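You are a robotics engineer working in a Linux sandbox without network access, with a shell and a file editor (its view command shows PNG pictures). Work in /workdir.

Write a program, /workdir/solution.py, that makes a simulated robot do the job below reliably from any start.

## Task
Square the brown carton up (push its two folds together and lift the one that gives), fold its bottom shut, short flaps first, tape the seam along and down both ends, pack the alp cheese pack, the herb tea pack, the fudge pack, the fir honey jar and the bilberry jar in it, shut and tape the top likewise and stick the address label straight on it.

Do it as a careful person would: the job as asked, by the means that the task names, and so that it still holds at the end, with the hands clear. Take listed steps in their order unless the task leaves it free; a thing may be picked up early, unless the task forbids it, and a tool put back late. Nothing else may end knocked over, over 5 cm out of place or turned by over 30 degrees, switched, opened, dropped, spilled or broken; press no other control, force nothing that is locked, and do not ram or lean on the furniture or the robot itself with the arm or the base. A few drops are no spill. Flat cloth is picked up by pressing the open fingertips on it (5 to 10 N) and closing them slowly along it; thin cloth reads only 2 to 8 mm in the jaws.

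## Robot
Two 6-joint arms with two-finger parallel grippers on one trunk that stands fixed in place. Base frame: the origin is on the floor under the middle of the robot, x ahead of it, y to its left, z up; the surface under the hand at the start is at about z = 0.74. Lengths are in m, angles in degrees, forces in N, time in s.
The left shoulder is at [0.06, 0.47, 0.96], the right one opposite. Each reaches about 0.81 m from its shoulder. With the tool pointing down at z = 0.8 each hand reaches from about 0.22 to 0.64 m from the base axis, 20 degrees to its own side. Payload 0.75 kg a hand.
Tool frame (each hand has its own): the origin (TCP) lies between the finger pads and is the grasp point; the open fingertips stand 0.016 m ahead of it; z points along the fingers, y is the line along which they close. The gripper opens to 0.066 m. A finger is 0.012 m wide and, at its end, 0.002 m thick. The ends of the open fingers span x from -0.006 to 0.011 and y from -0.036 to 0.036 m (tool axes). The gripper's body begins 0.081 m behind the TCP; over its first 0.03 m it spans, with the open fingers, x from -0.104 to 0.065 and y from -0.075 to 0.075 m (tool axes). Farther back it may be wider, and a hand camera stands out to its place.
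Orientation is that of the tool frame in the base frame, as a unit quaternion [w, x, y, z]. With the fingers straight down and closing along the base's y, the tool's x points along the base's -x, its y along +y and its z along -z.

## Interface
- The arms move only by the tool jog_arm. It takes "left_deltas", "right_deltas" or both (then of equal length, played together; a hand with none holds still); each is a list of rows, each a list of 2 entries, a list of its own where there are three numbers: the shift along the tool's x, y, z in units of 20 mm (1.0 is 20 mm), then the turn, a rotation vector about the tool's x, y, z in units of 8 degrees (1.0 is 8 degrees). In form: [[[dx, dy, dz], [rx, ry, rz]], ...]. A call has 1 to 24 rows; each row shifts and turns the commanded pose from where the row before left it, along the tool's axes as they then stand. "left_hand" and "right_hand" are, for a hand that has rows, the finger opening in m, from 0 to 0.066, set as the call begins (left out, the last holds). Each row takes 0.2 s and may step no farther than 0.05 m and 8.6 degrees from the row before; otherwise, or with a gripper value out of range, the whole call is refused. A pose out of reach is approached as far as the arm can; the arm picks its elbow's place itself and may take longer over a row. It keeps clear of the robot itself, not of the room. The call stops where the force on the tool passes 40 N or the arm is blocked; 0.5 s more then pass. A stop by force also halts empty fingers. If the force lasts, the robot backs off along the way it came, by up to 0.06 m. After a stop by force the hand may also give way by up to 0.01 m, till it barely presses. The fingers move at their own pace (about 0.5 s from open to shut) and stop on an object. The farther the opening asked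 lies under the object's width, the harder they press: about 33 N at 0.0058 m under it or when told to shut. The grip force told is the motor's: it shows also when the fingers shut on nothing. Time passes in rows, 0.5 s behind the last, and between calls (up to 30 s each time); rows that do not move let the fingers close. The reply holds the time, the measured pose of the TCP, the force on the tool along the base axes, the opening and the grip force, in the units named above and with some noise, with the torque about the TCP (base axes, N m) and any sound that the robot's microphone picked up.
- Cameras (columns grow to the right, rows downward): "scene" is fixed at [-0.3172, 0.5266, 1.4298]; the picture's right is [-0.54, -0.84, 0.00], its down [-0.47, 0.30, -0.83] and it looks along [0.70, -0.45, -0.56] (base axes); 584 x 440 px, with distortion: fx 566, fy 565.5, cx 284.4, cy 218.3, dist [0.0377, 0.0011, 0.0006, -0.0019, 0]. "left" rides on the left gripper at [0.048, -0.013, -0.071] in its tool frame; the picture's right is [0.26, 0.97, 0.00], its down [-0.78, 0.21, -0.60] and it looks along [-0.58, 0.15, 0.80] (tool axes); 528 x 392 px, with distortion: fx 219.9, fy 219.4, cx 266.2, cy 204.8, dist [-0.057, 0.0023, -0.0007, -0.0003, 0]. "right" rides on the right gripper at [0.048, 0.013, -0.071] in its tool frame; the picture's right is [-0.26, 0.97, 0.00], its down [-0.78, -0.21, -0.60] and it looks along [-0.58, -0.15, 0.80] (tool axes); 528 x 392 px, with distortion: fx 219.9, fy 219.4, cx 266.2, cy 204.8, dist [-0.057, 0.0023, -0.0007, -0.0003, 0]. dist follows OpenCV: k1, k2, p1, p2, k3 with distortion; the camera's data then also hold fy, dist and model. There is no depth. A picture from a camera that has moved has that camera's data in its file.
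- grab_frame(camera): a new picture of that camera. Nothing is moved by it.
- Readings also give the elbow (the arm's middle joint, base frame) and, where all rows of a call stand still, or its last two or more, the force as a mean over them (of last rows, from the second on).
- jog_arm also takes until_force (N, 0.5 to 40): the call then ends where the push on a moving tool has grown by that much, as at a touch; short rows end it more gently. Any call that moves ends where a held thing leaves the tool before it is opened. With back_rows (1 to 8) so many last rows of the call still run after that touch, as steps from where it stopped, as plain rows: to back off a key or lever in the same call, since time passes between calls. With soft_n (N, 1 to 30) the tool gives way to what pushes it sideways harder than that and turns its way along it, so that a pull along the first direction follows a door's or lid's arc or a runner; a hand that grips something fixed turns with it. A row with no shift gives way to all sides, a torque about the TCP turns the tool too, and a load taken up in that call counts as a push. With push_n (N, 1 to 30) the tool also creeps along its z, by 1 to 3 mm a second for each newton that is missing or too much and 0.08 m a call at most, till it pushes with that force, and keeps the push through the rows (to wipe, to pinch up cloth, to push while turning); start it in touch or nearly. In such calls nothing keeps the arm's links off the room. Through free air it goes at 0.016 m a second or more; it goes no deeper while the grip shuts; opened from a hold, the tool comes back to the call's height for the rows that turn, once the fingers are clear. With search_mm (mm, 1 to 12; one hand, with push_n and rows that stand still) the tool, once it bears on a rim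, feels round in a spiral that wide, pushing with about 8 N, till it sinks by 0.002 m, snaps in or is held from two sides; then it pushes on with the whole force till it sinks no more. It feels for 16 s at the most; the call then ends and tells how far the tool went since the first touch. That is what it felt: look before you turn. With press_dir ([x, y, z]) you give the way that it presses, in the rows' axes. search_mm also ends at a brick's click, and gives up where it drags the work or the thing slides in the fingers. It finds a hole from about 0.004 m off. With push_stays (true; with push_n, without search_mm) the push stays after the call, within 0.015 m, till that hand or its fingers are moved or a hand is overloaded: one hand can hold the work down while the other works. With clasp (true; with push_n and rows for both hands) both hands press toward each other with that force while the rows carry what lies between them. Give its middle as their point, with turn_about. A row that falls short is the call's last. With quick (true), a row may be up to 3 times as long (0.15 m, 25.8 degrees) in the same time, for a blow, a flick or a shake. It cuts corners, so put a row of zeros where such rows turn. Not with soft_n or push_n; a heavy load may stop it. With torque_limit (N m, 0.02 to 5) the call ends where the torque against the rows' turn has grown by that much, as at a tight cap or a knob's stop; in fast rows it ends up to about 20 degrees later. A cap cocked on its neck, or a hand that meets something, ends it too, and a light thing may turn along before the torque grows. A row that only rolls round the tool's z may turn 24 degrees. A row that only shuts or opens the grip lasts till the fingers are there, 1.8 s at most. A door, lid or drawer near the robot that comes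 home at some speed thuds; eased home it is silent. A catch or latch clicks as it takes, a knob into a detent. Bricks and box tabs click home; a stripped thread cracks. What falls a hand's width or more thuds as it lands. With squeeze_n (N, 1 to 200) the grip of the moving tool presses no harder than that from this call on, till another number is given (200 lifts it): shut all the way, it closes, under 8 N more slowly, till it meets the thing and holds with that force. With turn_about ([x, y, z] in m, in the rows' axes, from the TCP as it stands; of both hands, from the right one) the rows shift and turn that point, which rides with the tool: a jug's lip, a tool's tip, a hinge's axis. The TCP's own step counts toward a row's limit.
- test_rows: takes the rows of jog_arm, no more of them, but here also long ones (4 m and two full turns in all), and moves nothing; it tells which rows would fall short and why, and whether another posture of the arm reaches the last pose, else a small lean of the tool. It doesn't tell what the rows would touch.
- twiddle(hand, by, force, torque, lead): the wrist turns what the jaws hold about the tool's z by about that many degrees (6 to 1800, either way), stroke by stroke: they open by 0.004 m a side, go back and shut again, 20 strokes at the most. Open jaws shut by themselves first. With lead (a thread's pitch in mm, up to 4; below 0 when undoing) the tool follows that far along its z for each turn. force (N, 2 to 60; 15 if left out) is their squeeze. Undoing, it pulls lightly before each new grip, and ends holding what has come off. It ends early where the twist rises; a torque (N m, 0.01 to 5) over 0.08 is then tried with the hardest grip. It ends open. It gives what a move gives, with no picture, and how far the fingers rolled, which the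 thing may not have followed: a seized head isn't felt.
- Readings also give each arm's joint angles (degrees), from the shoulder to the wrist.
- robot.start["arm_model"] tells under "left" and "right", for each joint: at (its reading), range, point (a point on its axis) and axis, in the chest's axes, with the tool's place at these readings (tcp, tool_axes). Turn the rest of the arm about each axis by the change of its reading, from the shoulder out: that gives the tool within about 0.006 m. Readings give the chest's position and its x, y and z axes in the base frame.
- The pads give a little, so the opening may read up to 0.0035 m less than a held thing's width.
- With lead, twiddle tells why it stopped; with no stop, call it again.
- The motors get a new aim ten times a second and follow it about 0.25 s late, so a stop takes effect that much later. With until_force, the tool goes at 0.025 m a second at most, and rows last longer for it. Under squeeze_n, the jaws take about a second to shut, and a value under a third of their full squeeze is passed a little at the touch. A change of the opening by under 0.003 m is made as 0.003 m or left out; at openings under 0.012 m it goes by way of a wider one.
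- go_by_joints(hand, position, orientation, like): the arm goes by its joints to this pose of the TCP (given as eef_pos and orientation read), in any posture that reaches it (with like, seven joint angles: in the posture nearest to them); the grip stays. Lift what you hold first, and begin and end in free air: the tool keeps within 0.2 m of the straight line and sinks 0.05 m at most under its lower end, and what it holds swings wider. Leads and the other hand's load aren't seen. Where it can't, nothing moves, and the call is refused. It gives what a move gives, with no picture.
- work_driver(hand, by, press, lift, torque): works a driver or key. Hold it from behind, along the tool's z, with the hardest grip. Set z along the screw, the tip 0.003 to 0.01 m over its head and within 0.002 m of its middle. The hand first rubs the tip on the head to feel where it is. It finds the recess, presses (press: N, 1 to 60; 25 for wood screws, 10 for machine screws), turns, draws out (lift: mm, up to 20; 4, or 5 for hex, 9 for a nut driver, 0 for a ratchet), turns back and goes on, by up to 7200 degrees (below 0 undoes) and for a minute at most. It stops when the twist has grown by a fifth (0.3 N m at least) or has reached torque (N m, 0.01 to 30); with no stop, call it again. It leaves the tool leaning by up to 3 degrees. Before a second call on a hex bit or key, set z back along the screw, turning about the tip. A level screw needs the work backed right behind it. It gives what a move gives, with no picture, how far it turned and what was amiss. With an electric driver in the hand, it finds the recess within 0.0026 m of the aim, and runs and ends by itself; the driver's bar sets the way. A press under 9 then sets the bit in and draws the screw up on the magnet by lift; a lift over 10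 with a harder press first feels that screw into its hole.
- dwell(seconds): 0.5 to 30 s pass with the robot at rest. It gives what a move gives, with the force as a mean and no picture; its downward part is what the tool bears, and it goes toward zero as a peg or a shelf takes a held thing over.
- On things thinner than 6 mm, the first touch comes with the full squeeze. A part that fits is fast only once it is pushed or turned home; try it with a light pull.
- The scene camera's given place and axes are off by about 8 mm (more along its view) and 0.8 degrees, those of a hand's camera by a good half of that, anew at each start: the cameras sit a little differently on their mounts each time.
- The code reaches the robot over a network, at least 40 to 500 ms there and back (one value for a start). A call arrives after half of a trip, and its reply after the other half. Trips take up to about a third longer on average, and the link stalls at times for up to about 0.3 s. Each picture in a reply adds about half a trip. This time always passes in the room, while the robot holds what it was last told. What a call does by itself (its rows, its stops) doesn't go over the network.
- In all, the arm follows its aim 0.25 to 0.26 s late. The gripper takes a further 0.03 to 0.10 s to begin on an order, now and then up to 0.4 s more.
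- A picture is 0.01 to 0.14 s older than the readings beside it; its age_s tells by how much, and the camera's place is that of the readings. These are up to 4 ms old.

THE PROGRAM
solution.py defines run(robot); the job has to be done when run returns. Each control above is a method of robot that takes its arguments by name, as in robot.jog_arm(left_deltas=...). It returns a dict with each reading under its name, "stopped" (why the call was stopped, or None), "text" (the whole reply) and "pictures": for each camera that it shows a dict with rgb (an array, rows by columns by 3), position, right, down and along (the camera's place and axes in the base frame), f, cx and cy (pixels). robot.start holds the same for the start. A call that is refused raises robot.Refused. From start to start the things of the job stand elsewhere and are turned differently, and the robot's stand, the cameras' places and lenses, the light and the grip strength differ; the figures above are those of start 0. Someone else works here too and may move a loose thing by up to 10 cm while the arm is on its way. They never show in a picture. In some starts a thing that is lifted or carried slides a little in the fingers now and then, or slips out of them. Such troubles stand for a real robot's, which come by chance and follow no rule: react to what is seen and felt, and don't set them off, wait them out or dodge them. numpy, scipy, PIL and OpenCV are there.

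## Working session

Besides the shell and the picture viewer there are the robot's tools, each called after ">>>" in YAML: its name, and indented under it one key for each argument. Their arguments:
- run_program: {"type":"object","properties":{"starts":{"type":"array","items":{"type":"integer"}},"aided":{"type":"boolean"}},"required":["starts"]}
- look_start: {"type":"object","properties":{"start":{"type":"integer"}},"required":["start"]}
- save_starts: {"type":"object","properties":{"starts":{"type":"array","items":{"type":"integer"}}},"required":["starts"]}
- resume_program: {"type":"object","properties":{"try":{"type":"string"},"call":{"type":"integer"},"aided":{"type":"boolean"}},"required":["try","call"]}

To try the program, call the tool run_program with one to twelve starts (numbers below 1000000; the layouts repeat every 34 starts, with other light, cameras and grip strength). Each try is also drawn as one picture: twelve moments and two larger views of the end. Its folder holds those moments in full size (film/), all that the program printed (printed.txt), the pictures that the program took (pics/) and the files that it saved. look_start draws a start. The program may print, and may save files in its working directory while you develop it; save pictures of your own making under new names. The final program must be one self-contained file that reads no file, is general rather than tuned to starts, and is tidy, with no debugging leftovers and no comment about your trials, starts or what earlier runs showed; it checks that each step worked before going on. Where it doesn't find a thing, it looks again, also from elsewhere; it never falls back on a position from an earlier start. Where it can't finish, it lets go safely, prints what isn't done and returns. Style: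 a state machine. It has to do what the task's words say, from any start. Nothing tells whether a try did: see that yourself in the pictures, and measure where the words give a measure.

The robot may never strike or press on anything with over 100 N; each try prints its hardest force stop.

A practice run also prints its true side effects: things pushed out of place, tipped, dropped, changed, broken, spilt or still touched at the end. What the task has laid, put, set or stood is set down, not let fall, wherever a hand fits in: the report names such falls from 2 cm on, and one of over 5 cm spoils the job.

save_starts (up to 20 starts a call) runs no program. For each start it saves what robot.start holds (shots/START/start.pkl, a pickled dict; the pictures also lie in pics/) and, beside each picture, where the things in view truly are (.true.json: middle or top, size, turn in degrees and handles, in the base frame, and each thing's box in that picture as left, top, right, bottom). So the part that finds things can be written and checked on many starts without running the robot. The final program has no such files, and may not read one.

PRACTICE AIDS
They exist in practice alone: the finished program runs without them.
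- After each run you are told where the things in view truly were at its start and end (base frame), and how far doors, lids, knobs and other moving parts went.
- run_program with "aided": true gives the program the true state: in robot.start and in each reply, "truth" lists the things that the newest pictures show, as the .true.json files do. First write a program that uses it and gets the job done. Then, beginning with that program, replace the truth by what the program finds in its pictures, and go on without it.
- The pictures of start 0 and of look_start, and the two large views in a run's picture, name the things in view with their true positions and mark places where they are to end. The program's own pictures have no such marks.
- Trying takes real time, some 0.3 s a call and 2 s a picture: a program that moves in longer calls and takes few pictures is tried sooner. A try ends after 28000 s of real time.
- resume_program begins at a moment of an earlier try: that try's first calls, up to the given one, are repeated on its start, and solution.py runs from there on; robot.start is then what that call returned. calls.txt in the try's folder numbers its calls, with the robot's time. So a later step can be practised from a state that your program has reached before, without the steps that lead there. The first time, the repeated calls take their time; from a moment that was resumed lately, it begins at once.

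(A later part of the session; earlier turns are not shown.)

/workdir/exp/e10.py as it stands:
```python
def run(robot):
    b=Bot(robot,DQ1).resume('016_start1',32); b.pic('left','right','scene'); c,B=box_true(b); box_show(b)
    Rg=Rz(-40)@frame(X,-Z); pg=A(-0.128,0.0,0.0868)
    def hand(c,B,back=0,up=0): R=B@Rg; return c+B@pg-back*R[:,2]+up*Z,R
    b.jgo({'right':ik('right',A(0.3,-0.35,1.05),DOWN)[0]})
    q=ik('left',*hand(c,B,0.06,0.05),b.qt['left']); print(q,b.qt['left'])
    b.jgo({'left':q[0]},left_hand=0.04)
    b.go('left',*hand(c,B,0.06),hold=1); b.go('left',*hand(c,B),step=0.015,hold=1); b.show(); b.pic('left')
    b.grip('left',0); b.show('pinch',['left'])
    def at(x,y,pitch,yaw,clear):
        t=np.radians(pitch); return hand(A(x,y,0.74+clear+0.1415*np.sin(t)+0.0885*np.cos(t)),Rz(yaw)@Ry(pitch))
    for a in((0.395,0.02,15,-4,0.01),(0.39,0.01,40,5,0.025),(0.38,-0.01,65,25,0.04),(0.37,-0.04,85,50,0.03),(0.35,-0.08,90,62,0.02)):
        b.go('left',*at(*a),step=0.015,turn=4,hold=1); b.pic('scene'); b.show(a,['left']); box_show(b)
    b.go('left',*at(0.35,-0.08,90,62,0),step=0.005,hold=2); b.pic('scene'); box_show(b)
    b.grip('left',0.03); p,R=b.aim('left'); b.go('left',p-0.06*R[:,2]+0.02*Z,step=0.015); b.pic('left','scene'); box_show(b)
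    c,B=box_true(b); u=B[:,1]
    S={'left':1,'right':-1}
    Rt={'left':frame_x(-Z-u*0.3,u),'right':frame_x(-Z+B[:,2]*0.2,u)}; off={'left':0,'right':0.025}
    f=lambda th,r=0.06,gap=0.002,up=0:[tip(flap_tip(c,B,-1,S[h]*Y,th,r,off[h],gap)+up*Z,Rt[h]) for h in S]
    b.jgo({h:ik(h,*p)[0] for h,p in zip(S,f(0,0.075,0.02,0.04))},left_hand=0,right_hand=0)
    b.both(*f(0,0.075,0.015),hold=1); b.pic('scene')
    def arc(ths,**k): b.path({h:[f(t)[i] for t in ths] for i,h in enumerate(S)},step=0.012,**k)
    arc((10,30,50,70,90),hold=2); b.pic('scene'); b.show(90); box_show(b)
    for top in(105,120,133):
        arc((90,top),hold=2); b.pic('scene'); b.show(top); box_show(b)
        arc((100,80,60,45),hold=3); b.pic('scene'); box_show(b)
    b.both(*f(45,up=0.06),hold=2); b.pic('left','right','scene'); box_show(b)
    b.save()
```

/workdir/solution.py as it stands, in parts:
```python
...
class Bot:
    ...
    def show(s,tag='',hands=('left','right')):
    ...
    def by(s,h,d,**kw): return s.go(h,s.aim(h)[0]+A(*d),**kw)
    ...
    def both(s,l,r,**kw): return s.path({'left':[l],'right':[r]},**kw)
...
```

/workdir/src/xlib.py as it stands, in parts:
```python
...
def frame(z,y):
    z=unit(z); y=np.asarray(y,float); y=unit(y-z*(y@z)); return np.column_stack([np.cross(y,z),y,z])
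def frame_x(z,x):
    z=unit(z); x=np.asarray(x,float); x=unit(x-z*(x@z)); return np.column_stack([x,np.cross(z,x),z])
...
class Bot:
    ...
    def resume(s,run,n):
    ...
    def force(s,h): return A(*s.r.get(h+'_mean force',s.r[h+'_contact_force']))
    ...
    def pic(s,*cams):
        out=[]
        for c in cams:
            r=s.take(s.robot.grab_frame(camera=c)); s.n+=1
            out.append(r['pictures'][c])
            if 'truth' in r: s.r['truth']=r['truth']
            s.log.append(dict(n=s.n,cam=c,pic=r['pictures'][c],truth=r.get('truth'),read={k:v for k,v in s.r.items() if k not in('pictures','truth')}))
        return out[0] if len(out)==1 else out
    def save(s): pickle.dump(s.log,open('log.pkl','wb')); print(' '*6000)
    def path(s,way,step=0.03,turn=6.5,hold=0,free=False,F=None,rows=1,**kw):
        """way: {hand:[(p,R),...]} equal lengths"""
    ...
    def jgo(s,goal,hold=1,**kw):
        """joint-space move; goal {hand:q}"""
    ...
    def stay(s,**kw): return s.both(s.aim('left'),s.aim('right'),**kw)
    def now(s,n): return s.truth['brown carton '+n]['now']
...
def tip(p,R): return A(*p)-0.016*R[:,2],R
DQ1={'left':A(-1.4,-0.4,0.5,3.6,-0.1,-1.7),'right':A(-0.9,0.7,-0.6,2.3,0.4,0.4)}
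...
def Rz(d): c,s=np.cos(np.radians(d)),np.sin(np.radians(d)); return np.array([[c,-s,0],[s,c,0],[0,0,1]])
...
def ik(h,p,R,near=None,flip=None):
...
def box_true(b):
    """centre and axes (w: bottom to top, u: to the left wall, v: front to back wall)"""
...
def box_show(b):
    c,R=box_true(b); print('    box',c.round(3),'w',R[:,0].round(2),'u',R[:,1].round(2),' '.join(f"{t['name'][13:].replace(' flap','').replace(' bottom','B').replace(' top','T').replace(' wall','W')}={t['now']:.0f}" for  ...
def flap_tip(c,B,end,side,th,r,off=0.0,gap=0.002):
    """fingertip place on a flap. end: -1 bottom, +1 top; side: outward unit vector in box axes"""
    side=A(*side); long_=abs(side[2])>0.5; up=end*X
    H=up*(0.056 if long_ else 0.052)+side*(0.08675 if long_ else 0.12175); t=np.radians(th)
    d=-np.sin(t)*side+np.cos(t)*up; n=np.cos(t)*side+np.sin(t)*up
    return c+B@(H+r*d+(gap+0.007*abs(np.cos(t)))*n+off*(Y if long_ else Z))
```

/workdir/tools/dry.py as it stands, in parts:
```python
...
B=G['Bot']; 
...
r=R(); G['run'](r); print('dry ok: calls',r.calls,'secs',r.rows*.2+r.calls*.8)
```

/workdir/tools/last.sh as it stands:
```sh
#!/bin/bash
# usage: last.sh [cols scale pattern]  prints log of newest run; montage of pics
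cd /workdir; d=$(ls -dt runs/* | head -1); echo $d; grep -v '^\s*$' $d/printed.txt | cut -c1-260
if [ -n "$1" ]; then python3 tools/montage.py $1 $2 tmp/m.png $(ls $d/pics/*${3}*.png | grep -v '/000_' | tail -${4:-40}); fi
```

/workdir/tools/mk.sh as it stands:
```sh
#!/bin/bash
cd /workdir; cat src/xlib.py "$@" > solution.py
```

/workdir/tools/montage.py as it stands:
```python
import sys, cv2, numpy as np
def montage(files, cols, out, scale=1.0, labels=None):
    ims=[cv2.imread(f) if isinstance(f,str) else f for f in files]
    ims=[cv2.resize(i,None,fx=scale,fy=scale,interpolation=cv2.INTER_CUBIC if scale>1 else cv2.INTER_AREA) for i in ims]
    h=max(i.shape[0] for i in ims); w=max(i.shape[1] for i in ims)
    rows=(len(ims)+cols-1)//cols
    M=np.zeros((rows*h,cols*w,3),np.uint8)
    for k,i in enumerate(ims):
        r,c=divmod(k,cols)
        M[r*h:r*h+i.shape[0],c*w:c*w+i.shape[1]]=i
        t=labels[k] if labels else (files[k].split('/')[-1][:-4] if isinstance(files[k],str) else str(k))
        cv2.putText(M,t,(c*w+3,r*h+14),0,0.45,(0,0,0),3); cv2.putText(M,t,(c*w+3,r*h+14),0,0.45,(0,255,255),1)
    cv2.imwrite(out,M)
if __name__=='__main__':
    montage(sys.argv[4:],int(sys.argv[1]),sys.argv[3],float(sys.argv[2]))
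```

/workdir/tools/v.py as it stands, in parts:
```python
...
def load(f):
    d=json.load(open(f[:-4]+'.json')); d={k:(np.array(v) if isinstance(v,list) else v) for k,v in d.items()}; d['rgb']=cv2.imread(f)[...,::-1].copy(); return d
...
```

View /workdir/tmp/m.png

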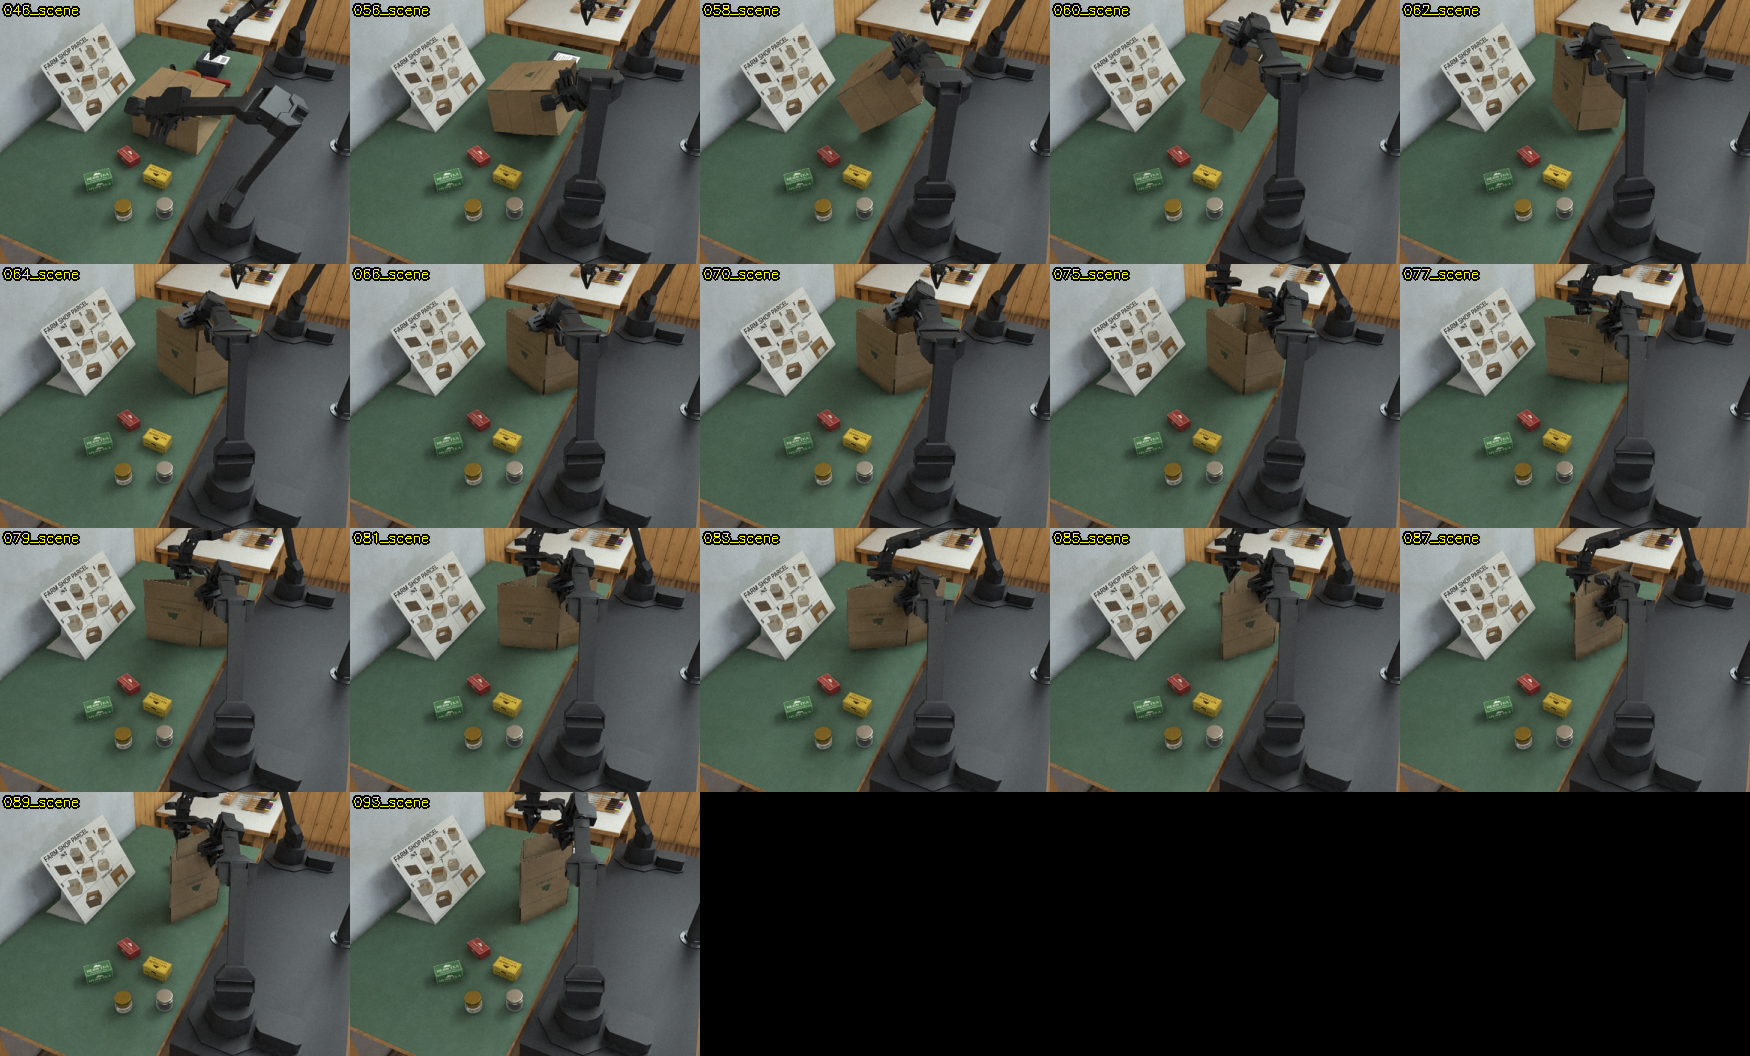

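```bash
cd /workdir && python3 - <<'E'
import pickle
for run in('021_start1','016_start1'):
  L=pickle.load(open(f'runs/{run}/log.pkl','rb'))
  for e in L:
    T=e.get('truth') or e['read'].get('truth')
    if T and (run[:3]=='016' or e['n']<58):
        d={t['name']:t for t in T}
        print(e['n'],e.get('cam'),e['read']['time'],d.get('brown carton',{}).get('centre'),{k[13:]:v['now'] for k,v in d.items() if 'now' in v and 'wall' in k})
E
python3 tools/montage.py 3 1.0 tmp/m.png runs/021_start1/pics/05[2-5]*.png runs/021_start1/pics/06[89]*.png
```

```text
32 None 55.0 [0.397, 0.022, 0.742] {'back wall': 91.2, 'left wall': 88.8}
33 left 55.0 [0.397, 0.022, 0.742] {'right wall': 88.8, 'back wall': 91.2}
34 right 55.0 [0.397, 0.022, 0.742] {'right wall': 88.8, 'back wall': 91.2}
35 scene 55.0 [0.397, 0.022, 0.742] {'right wall': 88.8, 'back wall': 91.2}
36 None 59.4 [0.397, 0.022, 0.742] {'left wall': 88.8, 'back wall': 91.2}
37 None 64.0 [0.395, 0.021, 0.742] {'back wall': 110.4, 'left wall': 69.6, 'right wall': 69.6}
38 None 65.5 [0.395, 0.021, 0.742] {'back wall': 110.4, 'left wall': 69.6, 'right wall': 69.6}
39 None 67.2 [0.395, 0.021, 0.742] {'back wall': 110.4, 'left wall': 69.6, 'right wall': 69.6}
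40 left 67.2 [0.395, 0.021, 0.742] {'back wall': 110.4, 'left wall': 69.6, 'right wall': 69.6}
41 None 69.6 [0.389, 0.007, 0.745] {'back wall': 104.3, 'left wall': 75.6, 'right wall': 75.6}
42 None 71.8 [0.364, 0.002, 0.786] {'back wall': 101.2, 'left wall': 78.8, 'right wall': 78.8}
43 scene 71.8 [0.364, 0.002, 0.787] {'back wall': 101.2, 'left wall': 78.8, 'right wall': 78.8}
44 None 74.6 [0.333, -0.013, 0.858] {'back wall': 100.9, 'left wall': 79.1, 'right wall': 79.1}
45 scene 74.6 [0.333, -0.013, 0.858] {'back wall': 100.9, 'left wall': 79.1, 'right wall': 79.1}
46 None 77.8 [0.317, -0.056, 0.903] {'back wall': 100.9, 'left wall': 79.1, 'right wall': 79.1}
47 scene 77.8 [0.317, -0.056, 0.903] {'back wall': 100.9, 'left wall': 79.1, 'right wall': 79.1}
48 None 80.8 [0.325, -0.11, 0.896] {'back wall': 100.9, 'left wall': 79.1, 'right wall': 79.1}
49 scene 80.8 [0.325, -0.11, 0.895] {'back wall': 100.9, 'left wall': 79.1, 'right wall': 79.1}
50 None 83.1 [0.322, -0.157, 0.887] {'back wall': 101.1, 'left wall': 78.9, 'right wall': 78.9}
51 scene 83.1 [0.322, -0.157, 0.887] {'back wall': 101.1, 'left wall': 78.9, 'right wall': 78.9}
52 None 85.6 [0.317, -0.155, 0.881] {'back wall': 106.1, 'left wall': 73.9, 'right wall': 73.9}
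53 scene 85.6 [0.317, -0.155, 0.881] {'back wall': 106.1, 'left wall': 73.9, 'right wall': 73.9}
54 None 88.0 [0.317, -0.155, 0.881] {'back wall': 106.1, 'left wall': 73.9, 'right wall': 73.9}
55 None 90.1 [0.317, -0.155, 0.881] {'back wall': 106.1, 'left wall': 73.9, 'right wall': 73.9}
56 left 90.1 [0.317, -0.155, 0.881] {'back wall': 106.1, 'left wall': 73.9, 'right wall': 73.9}
57 scene 90.1 [0.317, -0.155, 0.881] {'back wall': 106.1, 'left wall': 73.9, 'right wall': 73.9}
1 None 2.9 [0.418, 0.085, 0.742] {'left wall': 2.0, 'back wall': 178.0}
2 None 5.4 [0.418, 0.085, 0.742] {'left wall': 2.0, 'back wall': 178.0}
3 None 7.2 [0.418, 0.085, 0.742] {'left wall': 2.0, 'back wall': 178.0}
4 None 9.3 [0.417, 0.085, 0.742] {'left wall': 2.0, 'back wall': 178.0}
5 scene 9.3 [0.417, 0.085, 0.742] {'left wall': 2.0, 'back wall': 178.0}
6 None 11.8 [0.418, 0.085, 0.748] {'left wall': 2.8, 'back wall': 177.2}
7 None 13.4 [0.418, 0.084, 0.742] {'left wall': 10.2, 'back wall': 169.8}
8 None 14.9 [0.421, 0.084, 0.743] {'left wall': 15.3, 'back wall': 164.8}
9 None 16.7 [0.421, 0.083, 0.742] {'left wall': 31.3, 'back wall': 148.7}
10 None 18.4 [0.416, 0.065, 0.747] {'left wall': 40.0, 'back wall': 140.0}
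11 None 20.1 [0.403, 0.031, 0.744] {'left wall': 58.7, 'back wall': 121.3}
12 None 21.7 [0.394, 0.005, 0.744] {'left wall': 68.8, 'back wall': 111.2}
13 None 23.3 [0.394, -0.006, 0.743] {'left wall': 82.5, 'back wall': 97.5}
14 None 24.7 [0.394, -0.007, 0.743] {'left wall': 83.2, 'back wall': 96.8}
15 scene 24.7 [0.394, -0.007, 0.743] {'left wall': 83.0, 'back wall': 97.0}
16 None 28.3 [0.394, -0.007, 0.742] {'back wall': 97.5}
17 left 28.3 [0.394, -0.007, 0.742] {'right wall': 82.5, 'back wall': 97.5}
18 None 30.7 [0.394, -0.007, 0.742] {'right wall': 98.1, 'back wall': 81.9}
19 None 32.7 [0.394, -0.007, 0.742] {'right wall': 113.4, 'back wall': 66.6}
20 None 34.5 [0.388, -0.029, 0.742] {'right wall': 135.0, 'back wall': 45.0, 'left wall': 135.0}
21 None 36.1 [0.394, -0.005, 0.742] {'right wall': 135.0, 'back wall': 45.0, 'left wall': 135.0}
22 None 37.8 [0.396, 0.018, 0.742] {'right wall': 135.0, 'back wall': 45.0, 'left wall': 135.0}
23 left 37.8 [0.396, 0.018, 0.742] {'back wall': 45.0, 'left wall': 135.0}
24 scene 37.8 None {'back wall': 45.0, 'left wall': 135.0}
25 None 40.5 None {'back wall': 53.0, 'left wall': 127.0}
26 None 42.4 None {'back wall': 70.1, 'left wall': 109.9}
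27 None 44.2 None {'back wall': 85.5, 'left wall': 94.5}
28 None 46.0 None {'back wall': 91.1, 'left wall': 88.9}
29 None 49.0 None {'back wall': 91.2, 'left wall': 88.8}
30 left 49.0 [0.397, 0.022, 0.742] {'back wall': 91.2, 'left wall': 88.8}
31 scene 49.0 [0.397, 0.022, 0.742] {'back wall': 91.2, 'left wall': 88.8}
32 None 55.0 [0.397, 0.022, 0.742] {'back wall': 91.2, 'left wall': 88.8}
```

View /workdir/tmp/m.png

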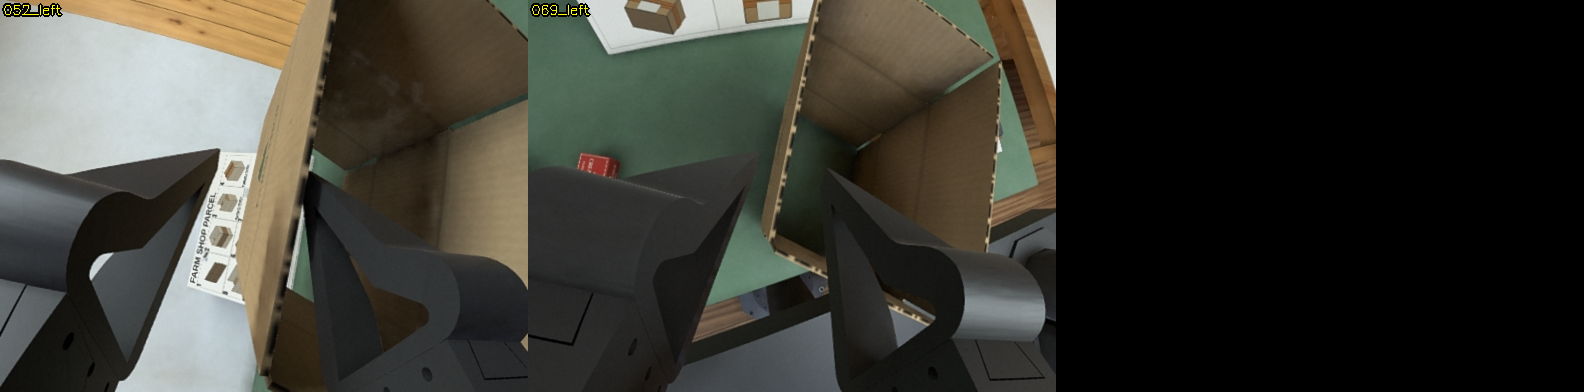

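```bash
cd /workdir && python3 - <<'E'
s=open('exp/e10.py').read()
s=s.replace("Rz(-40)@frame(X,-Z)","Rz(-24)@frame(X,-Z)")
s=s.replace("""    q=ik('left',*hand(c,B,0.06,0.05),b.qt['left']); print(q,b.qt['left'])
    b.jgo({'left':q[0]},left_hand=0.04)
""","""    q=ik('left',*hand(c,B,0.05,0.12),b.qt['left'])[0]; print(q,b.qt['left'])
    b.jgo({'left':np.r_[20,-15,110,b.qt['left'][3:]]}); b.jgo({'left':np.r_[20,-15,110,q[3:]]}); b.jgo({'left':np.r_[q[0],-15,110,q[3:]]})
    b.jgo({'left':q},left_hand=0.04); b.pic('scene'); box_show(b)
""")
s=s.replace("hand(c,B,0.06),hold=1","hand(c,B,0.05),hold=1")
s=s.replace("at(0.35,-0.08,90,62,0),step","at(0.35,-0.08,90,62,0.009),step")
s=s.replace("    c,B=box_true(b); u=B[:,1]\n","    c,B=box_true(b); u=B[:,1]\n    if abs(b.now('back wall')-90)>6: return b.save()\n")
open('exp/e10.py','w').write(s)
E
tools/mk.sh exp/e10.py && BOX="[None,(A(0.35,-0.08,0.8815),Rz(62)@Ry(90))]" python3 tools/dry.py 016_start1 32 2>&1 | tail -3
```

```text
[ 92.0544   9.1719 125.1914  71.6474 -71.155   45.6303] [  8.5714 -17.73   130.3515  45.6146  67.7963  -9.6461]
dry ok: calls 28 secs 73.0
```

>>> resume_program:
  try: "016_start1"
  call: 32
  aided: true

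```text
start 1: the program ran to its end; ended at 141 s after 52 calls; force stops 0; side effects: none; picture: runs/022_start1/film.png
truly, at the start (base frame, m): brown carton middle [0.418, 0.085, 0.742], turned -90.0 degrees; alp cheese pack middle [0.353, 0.302, 0.761], turned 19.0 degrees; brown carton inside top [0.368, 0.085, 0.828], turned -90.0 degrees; herb tea pack middle [0.52, 0.42, 0.762], turned -135.0 degrees; fudge pack middle [0.486, 0.273, 0.756], turned 155.0 degrees; fir honey jar middle [0.382, 0.494, 0.764], turned -117.0 degrees; bilberry jar middle [0.268, 0.436, 0.764], turned 41.0 degrees; address label middle [0.393, -0.45, 0.815], turned -90.0 degrees; brown carton back bottom flap middle [0.319, -0.085, 0.752], turned to 0.0 degrees (shut 90.0, open 0.0); brown carton back wall middle [0.418, -0.085, 0.752], turned to 178.0 degrees (shut 90.0, open 0.0); brown carton front bottom flap middle [0.319, 0.085, 0.742], turned to 0.0 degrees (shut 90.0, open 0.0); brown carton left bottom flap middle [0.323, 0.12, 0.749], turned to 0.0 degrees (shut 90.0, open 0.0); brown carton left wall middle [0.418, 0.12, 0.749], turned to 2.0 degrees (shut 90.0, open 0.0); brown carton back top flap middle [0.517, -0.085, 0.752], turned to 0.0 degrees (shut 90.0, open 0.0); brown carton front top flap middle [0.517, 0.085, 0.742], turned to 0.0 degrees (shut 90.0, open 0.0); brown carton left top flap middle [0.513, 0.12, 0.749], turned to 0.0 degrees (shut 90.0, open 0.0)
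truly, at the end (base frame, m): brown carton middle [0.298, -0.149, 0.881], turned -26.0 degrees; alp cheese pack middle [0.347, 0.323, 0.761], turned -4.0 degrees; brown carton inside top [0.335, -0.07, 0.931], turned -26.0 degrees; herb tea pack middle [0.52, 0.42, 0.762], turned -135.0 degrees; fudge pack middle [0.486, 0.273, 0.756], turned 155.0 degrees; fir honey jar middle [0.382, 0.494, 0.764], turned -117.0 degrees; bilberry jar middle [0.268, 0.436, 0.764], turned 41.0 degrees; address label middle [0.393, -0.45, 0.815], turned -90.0 degrees; brown carton right bottom flap middle [0.412, -0.106, 0.948], turned to 70.3 degrees (shut 90.0, open 0.0); brown carton left bottom flap middle [0.264, -0.038, 0.949], turned to 68.5 degrees (shut 90.0, open 0.0); brown carton back bottom flap middle [0.379, 0.006, 0.98], turned to -1.5 degrees (shut 90.0, open 0.0); brown carton front bottom flap middle [0.297, -0.15, 0.98], turned to -1.5 degrees (shut 90.0, open 0.0); brown carton right wall middle [0.448, -0.124, 0.881], turned to 87.7 degrees (shut 90.0, open 0.0); brown carton left wall middle [0.228, -0.019, 0.881], turned to 87.7 degrees (shut 90.0, open 0.0); brown carton back wall middle [0.378, 0.005, 0.881], turned to 92.3 degrees (shut 90.0, open 0.0); brown carton right top flap middle [0.448, -0.125, 0.787], turned to -0.0 degrees (shut 90.0, open 0.0)
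truly, parts that move: brown carton back bottom flap turns from 90 (shut) to 0 (open) degrees: 0 at the start, -2.6 to 0.6 on the way, -1.5 at the end; brown carton back wall turns from 90 (shut) to 0 (open) degrees: 178 at the start, 91.2 to 178 on the way, 92.3 at the end; brown carton front bottom flap turns from 90 (shut) to 0 (open) degrees: 0 at the start, -1.6 to 0.7 on the way, -1.5 at the end; brown carton left bottom flap turns from 90 (shut) to 0 (open) degrees: 0 at the start, 0 to 125 on the way, 68.5 at the end; brown carton left wall turns from 90 (shut) to 0 (open) degrees: 2 at the start, 2 to 88.8 on the way, 87.7 at the end; brown carton back top flap turns from 90 (shut) to 0 (open) degrees: 0 at the start, 0 to 0 on the way, 0 at the end; brown carton front top flap turns from 90 (shut) to 0 (open) degrees: 0 at the start, 0 to 0 on the way, 0 at the end; brown carton left top flap turns from 90 (shut) to 0 (open) degrees: 0 at the start, 0 to 0 on the way, 0 at the end
```

```bash
cd /workdir && tools/last.sh 5 0.6 scene
```

```text
runs/022_start1
    box [0.397 0.02  0.829] w [ 1.   -0.07  0.  ] u [0.07 1.   0.01] backW=91 rightW=89
[ 92.0373   9.6699 124.7325  71.1007 -71.5598  46.9622] [  8.5714 -17.73   130.3515  45.6146  67.7963  -9.6461]
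    box [0.397 0.02  0.829] w [ 1.   -0.07  0.  ] u [0.07 1.   0.01] backW=91 leftW=89 rightW=89
[44] |l p=[0.272 0.027 0.916] e=[3 -1 1] [-0 -0 0] F=[0 3 3] g=0.04 |r p=[0.301 -0.35 1.057] e=[1 -0 7] [1 -1 -0] F=[1 1 -1] g=0.0
[46] pinch |l p=[0.272 0.027 0.915] e=[3 -1 0] [0 -0 0] F=[-0 3 2] g=0.0024
[48] (0.395, 0.02, 15, -4, 0.01) |l p=[0.295 0.026 0.984] e=[1 -1 -5] [0 1 0] F=[-1 -0 -5] g=0.0024
    box [0.391 0.022 0.867] w [ 0.96 -0.07 -0.28] u [0.07 1.   0.  ] backW=92 leftW=88 rightW=88
[50] (0.39, 0.01, 40, 5, 0.025) |l p=[0.348 0.004 1.069] e=[-0 -2 -3] [-0 0 -0] F=[-2 5 -3] g=0.0024
    box [0.386 0.013 0.922] w [ 0.75  0.07 -0.65] u [-0.08  1.    0.  ] backW=92 leftW=88 rightW=88
[52] (0.38, -0.01, 65, 25, 0.04) |l p=[0.402 -0.003 1.095] e=[-0 -3 -3] [1 0 -0] F=[-4 6 -4] g=0.0024
    box [ 0.377 -0.004  0.941] w [ 0.39  0.2  -0.9 ] u [-0.42  0.91  0.02] backB=-1 backW=92 leftW=88 rightW=88
[54] (0.37, -0.04, 85, 50, 0.03) |l p=[0.419 0.017 1.05 ] e=[1 -1 -4] [1 0 0] F=[0 0 0] g=0.0024
    box [ 0.365 -0.032  0.909] w [ 0.07  0.12 -0.99] u [-0.76  0.65  0.02] backB=-2 backW=92 leftW=88 rightW=88
[56] (0.35, -0.08, 90, 62, 0.02) |l p=[0.392 -0.003 1.025] e=[2 1 -5] [1 0 -0] F=[-2 2 -0] g=0.0024
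    box [ 0.344 -0.071  0.891] w [ 0.02  0.06 -1.  ] u [-0.88  0.48  0.02] backB=-3 backW=92 leftW=88 rightW=88
    box [ 0.343 -0.076  0.883] w [-0.01  0.01 -1.  ] u [-0.88  0.47  0.01] backW=93 leftW=87 rightW=87
    box [ 0.342 -0.075  0.881] w [ 0. -0. -1.] u [-0.88  0.47 -0.  ] backW=93 leftW=87 rightW=87
[68] 90 |l p=[0.282 -0.045 0.962] e=[-1 -2 12] [-1 -0 -0] F=[-0 -2 7] g=0.0 |r p=[0.412 -0.087 0.955] e=[6 -2 4] [-0 -1 -1] F=[2 -1 7] g=0.0
    box [ 0.339 -0.072  0.881] w [ 0.  0. -1.] u [-0.9   0.44 -0.  ] backB=-2 backW=92 frontB=-2 leftB=80 leftW=88 rightB=82 rightW=88
[70] 105 |l p=[0.283 -0.044 0.945] e=[1 -0 9] [-1 -0 0] F=[1 -2 5] g=0.0 |r p=[0.411 -0.085 0.94 ] e=[4 1 3] [-0 -1 -1] F=[3 1 7] g=0.0
    box [ 0.339 -0.07   0.881] w [ 0.  0. -1.] u [-0.9   0.44 -0.  ] backB=-2 backW=92 frontB=-2 leftB=98 leftW=88 rightB=97 rightW=88
    box [ 0.338 -0.071  0.881] w [-0. -0. -1.] u [-0.9   0.44  0.  ] backB=-2 backW=92 frontB=-2 leftB=51 leftW=88 rightB=51 rightW=88
[74] 120 |l p=[0.278 -0.044 0.931] e=[-1 -2 8] [-1 -0 -0] F=[-0 -0 6] g=0.0 |r p=[0.414 -0.087 0.927] e=[3 0 3] [-0 -1 -1] F=[2 1 6] g=0.0
    box [ 0.338 -0.071  0.881] w [ 0.  0. -1.] u [-0.9   0.44 -0.  ] backB=-2 backW=92 frontB=-2 leftB=113 leftW=88 rightB=114 rightW=88
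    box [ 0.338 -0.071  0.881] w [-0. -0. -1.] u [-0.9   0.44  0.  ] backB=-2 backW=92 frontB=-2 leftB=60 leftW=88 rightB=61 rightW=88
[78] 133 |l p=[0.275 -0.039 0.919] e=[2 -1 7] [-0 -0 0] F=[3 -6 3] g=0.0 |r p=[0.417 -0.089 0.914] e=[0 2 1] [0 -0 -1] F=[-0 1 5] g=0.0
    box [ 0.338 -0.07   0.881] w [ 0.  0. -1.] u [-0.9   0.44 -0.  ] backB=-2 backW=92 frontB=-2 leftB=125 leftW=88 rightB=128 rightW=88
    box [ 0.338 -0.072  0.881] w [-0. -0. -1.] u [-0.9   0.44  0.  ] backB=-2 backW=92 frontB=-2 leftB=68 leftW=88 rightB=70 rightW=88
    box [ 0.338 -0.072  0.881] w [ 0.  0. -1.] u [-0.9   0.44 -0.  ] backB=-2 backW=92 frontB=-2 leftB=68 leftW=88 rightB=70 rightW=88
```

```bash
cd /workdir && cat > exp/e11.py <<'E'
def run(robot):
    b=Bot(robot,DQ1).resume('022_start1',78); b.pic('scene','left','right'); c,B=box_true(b); u=B[:,1]
    S={'left':1,'right':-1}
    Rt={'left':frame_x(-Z-u*0.3,u),'right':frame_x(-Z+B[:,2]*0.2,u)}; off={'left':0,'right':0.025}
    f=lambda th,r=0.06,gap=0.002,up=0:[tip(flap_tip(c,B,-1,S[h]*Y,th,r,off[h],gap)+up*Z,Rt[h]) for h in S]
    def arc(ths,r=0.06,**k): b.path({h:[f(t,r)[i] for t in ths] for i,h in enumerate(S)},step=0.015,**k)
    def st(t): print(t,b.r['time'],b.now('left bottom flap'),b.now('right bottom flap'),b.force('left').round(0),b.force('right').round(0))
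    st('start'); b.stay(hold=20); st('hold'); b.stay(hold=23); b.stay(hold=23); b.stay(hold=23); st('hold')
    for th in(120,100,80,60): arc((th,),hold=2); st(th)
    b.stay(hold=23); st('wait'); b.stay(hold=23); st('wait')
    for k in range(3):
        arc((90,110,133)); st('again'); arc((110,90,60),hold=2); st('rest')
    Rt={'left':frame_x(-Z+u*0.05,u),'right':frame_x(-Z+B[:,2]*0.15-u*0.05,u)}
    for top in(150,165):
        arc((90,115,135,top),r=0.04,hold=2); st(top); arc((135,115,90,60),r=0.04,hold=2); st('rest')
    b.pic('scene'); box_show(b)
    b.save()
E
tools/mk.sh exp/e11.py && python3 tools/dry.py 022_start1 78 2>&1 | tail -1
```

```text
dry ok: calls 20 secs 63.400000000000006
```

>>> resume_program:
  try: "022_start1"
  call: 78
  aided: true

```text
start 1: the program ran to its end; ended at 201 s after 24 calls; force stops 0; side effects: none; picture: runs/023_start1/film.png
truly, at the start (base frame, m): brown carton middle [0.418, 0.085, 0.742], turned -90.0 degrees; alp cheese pack middle [0.353, 0.302, 0.761], turned 19.0 degrees; brown carton inside top [0.368, 0.085, 0.828], turned -90.0 degrees; herb tea pack middle [0.52, 0.42, 0.762], turned -135.0 degrees; fudge pack middle [0.486, 0.273, 0.756], turned 155.0 degrees; fir honey jar middle [0.382, 0.494, 0.764], turned -117.0 degrees; bilberry jar middle [0.268, 0.436, 0.764], turned 41.0 degrees; address label middle [0.393, -0.45, 0.815], turned -90.0 degrees; brown carton back bottom flap middle [0.319, -0.085, 0.752], turned to 0.0 degrees (shut 90.0, open 0.0); brown carton back wall middle [0.418, -0.085, 0.752], turned to 178.0 degrees (shut 90.0, open 0.0); brown carton front bottom flap middle [0.319, 0.085, 0.742], turned to 0.0 degrees (shut 90.0, open 0.0); brown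 carton left bottom flap middle [0.323, 0.12, 0.749], turned to 0.0 degrees (shut 90.0, open 0.0); brown carton left wall middle [0.418, 0.12, 0.749], turned to 2.0 degrees (shut 90.0, open 0.0); brown carton back top flap middle [0.517, -0.085, 0.752], turned to 0.0 degrees (shut 90.0, open 0.0); brown carton front top flap middle [0.517, 0.085, 0.742], turned to 0.0 degrees (shut 90.0, open 0.0); brown carton left top flap middle [0.513, 0.12, 0.749], turned to 0.0 degrees (shut 90.0, open 0.0)
truly, at the end (base frame, m): brown carton middle [0.299, -0.144, 0.881], turned -26.0 degrees; alp cheese pack middle [0.347, 0.323, 0.761], turned -4.0 degrees; herb tea pack middle [0.52, 0.42, 0.762], turned -135.0 degrees; fudge pack middle [0.486, 0.273, 0.756], turned 155.0 degrees; fir honey jar middle [0.382, 0.494, 0.764], turned -117.0 degrees; bilberry jar middle [0.268, 0.436, 0.764], turned 41.0 degrees; brown carton right bottom flap middle [0.412, -0.101, 0.929], turned to 95.4 degrees (shut 90.0, open 0.0); brown carton left bottom flap middle [0.27, -0.034, 0.929], turned to 95.1 degrees (shut 90.0, open 0.0); brown carton left wall middle [0.232, -0.013, 0.881], turned to 87.7 degrees (shut 90.0, open 0.0); brown carton right wall middle [0.45, -0.122, 0.881], turned to 87.7 degrees (shut 90.0, open 0.0); brown carton back bottom flap middle [0.383, 0.009, 0.98], turned to -1.4 degrees (shut 90.0, open 0.0); brown carton front bottom flap middle [0.299, -0.145, 0.98], turned to -1.4 degrees (shut 90.0, open 0.0); brown carton back wall middle [0.382, 0.009, 0.881], turned to 92.3 degrees (shut 90.0, open 0.0); brown carton right top flap middle [0.45, -0.122, 0.787], turned to -0.0 degrees (shut 90.0, open 0.0); brown carton left top flap middle [0.232, -0.013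, 0.787], turned to 0.0 degrees (shut 90.0, open 0.0); brown carton back top flap middle [0.382, 0.008, 0.783], turned to 1.2 degrees (shut 90.0, open 0.0)
truly, parts that move: brown carton back bottom flap turns from 90 (shut) to 0 (open) degrees: 0 at the start, -2.6 to 0.6 on the way, -1.4 at the end; brown carton back wall turns from 90 (shut) to 0 (open) degrees: 178 at the start, 91.2 to 178 on the way, 92.3 at the end; brown carton front bottom flap turns from 90 (shut) to 0 (open) degrees: 0 at the start, -1.6 to 0.7 on the way, -1.4 at the end; brown carton left bottom flap turns from 90 (shut) to 0 (open) degrees: 0 at the start, 0 to 161.3 on the way, 95.1 at the end; brown carton left wall turns from 90 (shut) to 0 (open) degrees: 2 at the start, 2 to 88.8 on the way, 87.7 at the end; brown carton back top flap turns from 90 (shut) to 0 (open) degrees: 0 at the start, 0 to 2 on the way, 1.2 at the end; brown carton front top flap turns from 90 (shut) to 0 (open) degrees: 0 at the start, 0 to 0 on the way, 0 at the end; brown carton left top flap turns from 90 (shut) to 0 (open) degrees: 0 at the start, 0 to 0 on the way, 0 at the end
```

```bash
cd /workdir && tools/last.sh 4 0.7 ""
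```

```text
runs/023_start1
start 134.4 125.1 128.6 [ 4. -6.  2.] [-1. -0.  4.]
hold 141.1 125.1 129.4 [ 3. -4.  2.] [-1. -1.  4.]
hold 158.1 124.5 131.0 [ 2. -2.  2.] [-1. -0.  4.]
120 159.7 112.4 115.9 [ 0.  2. -1.] [-1. -0. -1.]
100 161.3 92.2 98.7 [-2.  3. -1.] [-1. -1. -2.]
80 162.9 75.6 81.1 [-1.  2. -2.] [-1. -0. -3.]
60 164.6 75.6 79.4 [ 1. -1. -2.] [-2. -2. -3.]
wait 170.2 75.6 79.4 [ 1. -1. -2.] [-1. -1. -2.]
wait 175.8 75.6 79.4 [ 1. -2. -1.] [-0.  0. -1.]
again 178.1 130.9 124.8 [ 3. -7.  2.] [0. 2. 4.]
rest 180.8 77.0 79.4 [ 0. -0. -2.] [-1. -1. -2.]
again 183.0 128.8 124.8 [ 4. -7.  2.] [0. 0. 5.]
rest 185.6 77.1 79.4 [ 0. -1. -2.] [-0. -0. -2.]
again 187.8 131.7 122.9 [ 4. -7.  2.] [-0.  1.  6.]
rest 190.4 77.8 79.4 [ 0. -1. -2.] [-1. -0. -3.]
150 193.1 138.9 131.7 [ 6. -8.  4.] [-1.  1.  6.]
rest 195.4 80.5 79.7 [ 1. -2. -2.] [-1. -1. -3.]
165 197.8 161.3 143.6 [ 7. -9.  2.] [-4.  0.  4.]
rest 200.2 95.1 95.4 [-0.  1. -2.] [-1. -1. -3.]
    box [ 0.341 -0.068  0.881] w [ 0.  0. -1.] u [-0.89  0.46 -0.  ] backB=-1 backT=1 backW=92 frontB=-1 leftB=95 leftW=88 rightB=95 rightW=88
```

```bash
cd /workdir && tail -4 runs/022_start1/calls.txt | cut -c1-150; cat > exp/e12.py <<'E'
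def run(robot):
    b=Bot(robot,DQ1).resume('022_start1',84); b.pic('scene','left','right'); c,B=box_true(b); u,v=B[:,1],B[:,2]
    def st(t): print(t,b.force('left').round(0),b.force('right').round(0),end=''); box_show(b)
    RL=lambda a:frame(-Z-u*0.55-v*np.tan(np.radians(a)),v); RR=frame(-Z+v*0.7,v)
    def L(th,r=0.058,gap=0.002,up=0):
        R=RL(np.interp(th,[30,90],[25,0])); return tip(flap_tip(c,B,-1,Z,th,r,0.05,gap)+up*Z-0.03*R[:,1],R)
    def Rr(th,r=0.065,gap=0.002,up=0): return tip(flap_tip(c,B,-1,-Z,th,r,-0.04,gap)+up*Z,RR)
    b.by('left',(0,0,0.03)); 
    b.jgo({'left':ik('left',*L(0,0.07,0.02,0.07),b.qt['left'])[0],'right':ik('right',*Rr(0,0.075,0.02,0.07),b.qt['right'])[0]},left_hand=0.058)
    b.both(L(0,0.06,0.015),Rr(0,0.07,0.015),hold=1); b.pic('scene'); st('pre')
    for th in(10,20,35,50,65,80,90):
        n=lambda s:np.cos(np.radians(th))*s*v+np.sin(np.radians(th))*Z; f=2+th/15
        b.both(L(th),Rr(th),step=0.01,hold=1,F={'left':-f*n(1),'right':-f*n(-1)}); st(th)
        if b.now('back bottom flap')<th-30: break
    b.pic('scene','left','right'); b.show()
    b.save()
E
tools/mk.sh exp/e12.py && sed -i 's/b.now(.back bottom flap.)<th-30/th>95/' solution.py && python3 tools/dry.py 022_start1 84 2>&1 | tail -1; tools/mk.sh exp/e12.py
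```

```text
81 140.0 s jog_arm
82 140.3 s grab_frame
83 140.8 s grab_frame
84 141.2 s grab_frame
pre [-2.  7. -2.] [-5. -5. -3.]10 [-2.  7. -2.] [-5. -5. -3.]20 [-2.  7. -2.] [-5. -5. -3.]35 [-2.  7. -2.] [-5. -5. -3.]50 [-2.  7. -2.] [-5. -5. -3.]65 [-2.  7. -2.] [-5. -5. -3.]80 [-2.  7. -2.] [-5. -5. -3.]90 [-2.  7. -2.] [-5. -5. -3.]dry ok: calls 10 secs 14.8
```

>>> resume_program:
  try: "022_start1"
  call: 84
  aided: true

```text
start 1: the program ran to its end; ended at 155 s after 14 calls; force stops 1, the hardest at 44 N; side effects: w carton back bottom is still touched; w carton front bottom is still touched; picture: runs/024_start1/film.png
truly, at the start (base frame, m): brown carton middle [0.418, 0.085, 0.742], turned -90.0 degrees; alp cheese pack middle [0.353, 0.302, 0.761], turned 19.0 degrees; brown carton inside top [0.368, 0.085, 0.828], turned -90.0 degrees; herb tea pack middle [0.52, 0.42, 0.762], turned -135.0 degrees; fudge pack middle [0.486, 0.273, 0.756], turned 155.0 degrees; fir honey jar middle [0.382, 0.494, 0.764], turned -117.0 degrees; bilberry jar middle [0.268, 0.436, 0.764], turned 41.0 degrees; address label middle [0.393, -0.45, 0.815], turned -90.0 degrees; brown carton back bottom flap middle [0.319, -0.085, 0.752], turned to 0.0 degrees (shut 90.0, open 0.0); brown carton back wall middle [0.418, -0.085, 0.752], turned to 178.0 degrees (shut 90.0, open 0.0); brown carton front bottom flap middle [0.319, 0.085, 0.742], turned to 0.0 degrees (shut 90.0, open 0.0); brown carton left bottom flap middle [0.323, 0.12, 0.749], turned to 0.0 degrees (shut 90.0, open 0.0); brown carton left wall middle [0.418, 0.12, 0.749], turned to 2.0 degrees (shut 90.0, open 0.0); brown carton back top flap middle [0.517, -0.085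, 0.752], turned to 0.0 degrees (shut 90.0, open 0.0); brown carton front top flap middle [0.517, 0.085, 0.742], turned to 0.0 degrees (shut 90.0, open 0.0); brown carton left top flap middle [0.513, 0.12, 0.749], turned to 0.0 degrees (shut 90.0, open 0.0)
truly, at the end (base frame, m): brown carton middle [0.344, -0.157, 0.881], turned -14.0 degrees; alp cheese pack middle [0.347, 0.323, 0.761], turned -4.0 degrees; brown carton inside top [0.365, -0.073, 0.931], turned -14.0 degrees; herb tea pack middle [0.52, 0.42, 0.762], turned -135.0 degrees; fudge pack middle [0.486, 0.273, 0.756], turned 155.0 degrees; fir honey jar middle [0.382, 0.494, 0.764], turned -117.0 degrees; bilberry jar middle [0.268, 0.436, 0.764], turned 41.0 degrees; brown carton front bottom flap middle [0.346, -0.152, 0.98], turned to 6.4 degrees (shut 90.0, open 0.0); brown carton back bottom flap middle [0.385, 0.007, 0.979], turned to 6.5 degrees (shut 90.0, open 0.0); brown carton left bottom flap middle [0.286, -0.053, 0.948], turned to 69.0 degrees (shut 90.0, open 0.0); brown carton right bottom flap middle [0.444, -0.092, 0.947], turned to 70.3 degrees (shut 90.0, open 0.0); brown carton back wall middle [0.386, 0.012, 0.881], turned to 90.1 degrees (shut 90.0, open 0.0); brown carton left wall middle [0.247, -0.043, 0.881], turned to 89.9 degrees (shut 90.0, open 0.0); brown carton right wall middle [0.484, -0.102, 0.881], turned to 89.9 degrees (shut 90.0, open 0.0); brown carton front top flap middle [0.344, -0.158, 0.783], turned to -1.4 degrees (shut 90.0, open 0.0); brown carton left top flap middle [0.247, -0.044, 0.786], turned to 0.0 degrees (shut 90.0, open 0.0)
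truly, parts that move: brown carton back bottom flap turns from 90 (shut) to 0 (open) degrees: 0 at the start, -1.5 to 6.9 on the way, 6.5 at the end; brown carton back wall turns from 90 (shut) to 0 (open) degrees: 178 at the start, 90.1 to 178 on the way, 90.1 at the end; brown carton front bottom flap turns from 90 (shut) to 0 (open) degrees: 0 at the start, -1.5 to 6.8 on the way, 6.4 at the end; brown carton left bottom flap turns from 90 (shut) to 0 (open) degrees: 0 at the start, 0 to 125 on the way, 69 at the end; brown carton left wall turns from 90 (shut) to 0 (open) degrees: 2 at the start, 2 to 89.9 on the way, 89.9 at the end; brown carton back top flap turns from 90 (shut) to 0 (open) degrees: 0 at the start, 0 to 2.1 on the way, 1.2 at the end; brown carton front top flap turns from 90 (shut) to 0 (open) degrees: 0 at the start, -1.5 to 0.5 on the way, -1.4 at the end; brown carton left top flap turns from 90 (shut) to 0 (open) degrees: 0 at the start, 0 to 0 on the way, 0 at the end
```

```bash
cd /workdir && tools/last.sh 3 0.9 "" 6
```

```text
runs/024_start1
pre [-1. -0.  2.] [-0.  0.  2.]    box [ 0.338 -0.072  0.881] w [-0. -0. -1.] u [-0.9   0.44  0.  ] backB=-2 backW=92 frontB=-2 leftB=68 leftW=88 rightB=70 rightW=88
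10 [-1.  6. -1.] [-3. -5. -0.]    box [ 0.34  -0.075  0.881] w [-0. -0. -1.] u [-0.91  0.42  0.  ] backB=2 backW=92 frontB=2 leftB=68 leftW=88 rightB=70 rightW=88
20 [-1. 10.  1.] [-5. -9.  0.]    box [ 0.349 -0.075  0.881] w [ 0. -0. -1.] u [-0.94  0.33 -0.  ] backB=7 backW=90 frontB=6 leftB=69 leftW=90 rightB=70 rightW=90
35 [-6. 33. 10.] [ -7. -30.  10.]    box [ 0.36  -0.074  0.881] w [-0. -0. -1.] u [-0.96  0.28 -0.  ] backB=7 backW=90 frontB=7 leftB=69 leftW=90 rightB=70 rightW=90
stopped: stopped in row 3 (left hand): the force on the tool passed its limit at 44 N (the readings are from after the stop); the
50 [1. 0. 3.] [ 2. -2.  4.]    box [ 0.366 -0.072  0.881] w [-0. -0. -1.] u [-0.97  0.24  0.  ] backB=7 backW=90 frontB=6 frontT=-2 leftB=69 leftW=90 rightB=70 rightW=90
[98] |l p=[0.316 0.003 1.015] e=[0 0 0] [0 0 0] F=[1 0 3] g=0.0614 |r p=[0.366 -0.164 1.012] e=[0 0 0] [0 0 0] F=[2 -2 4] g=0.0 STOP
```

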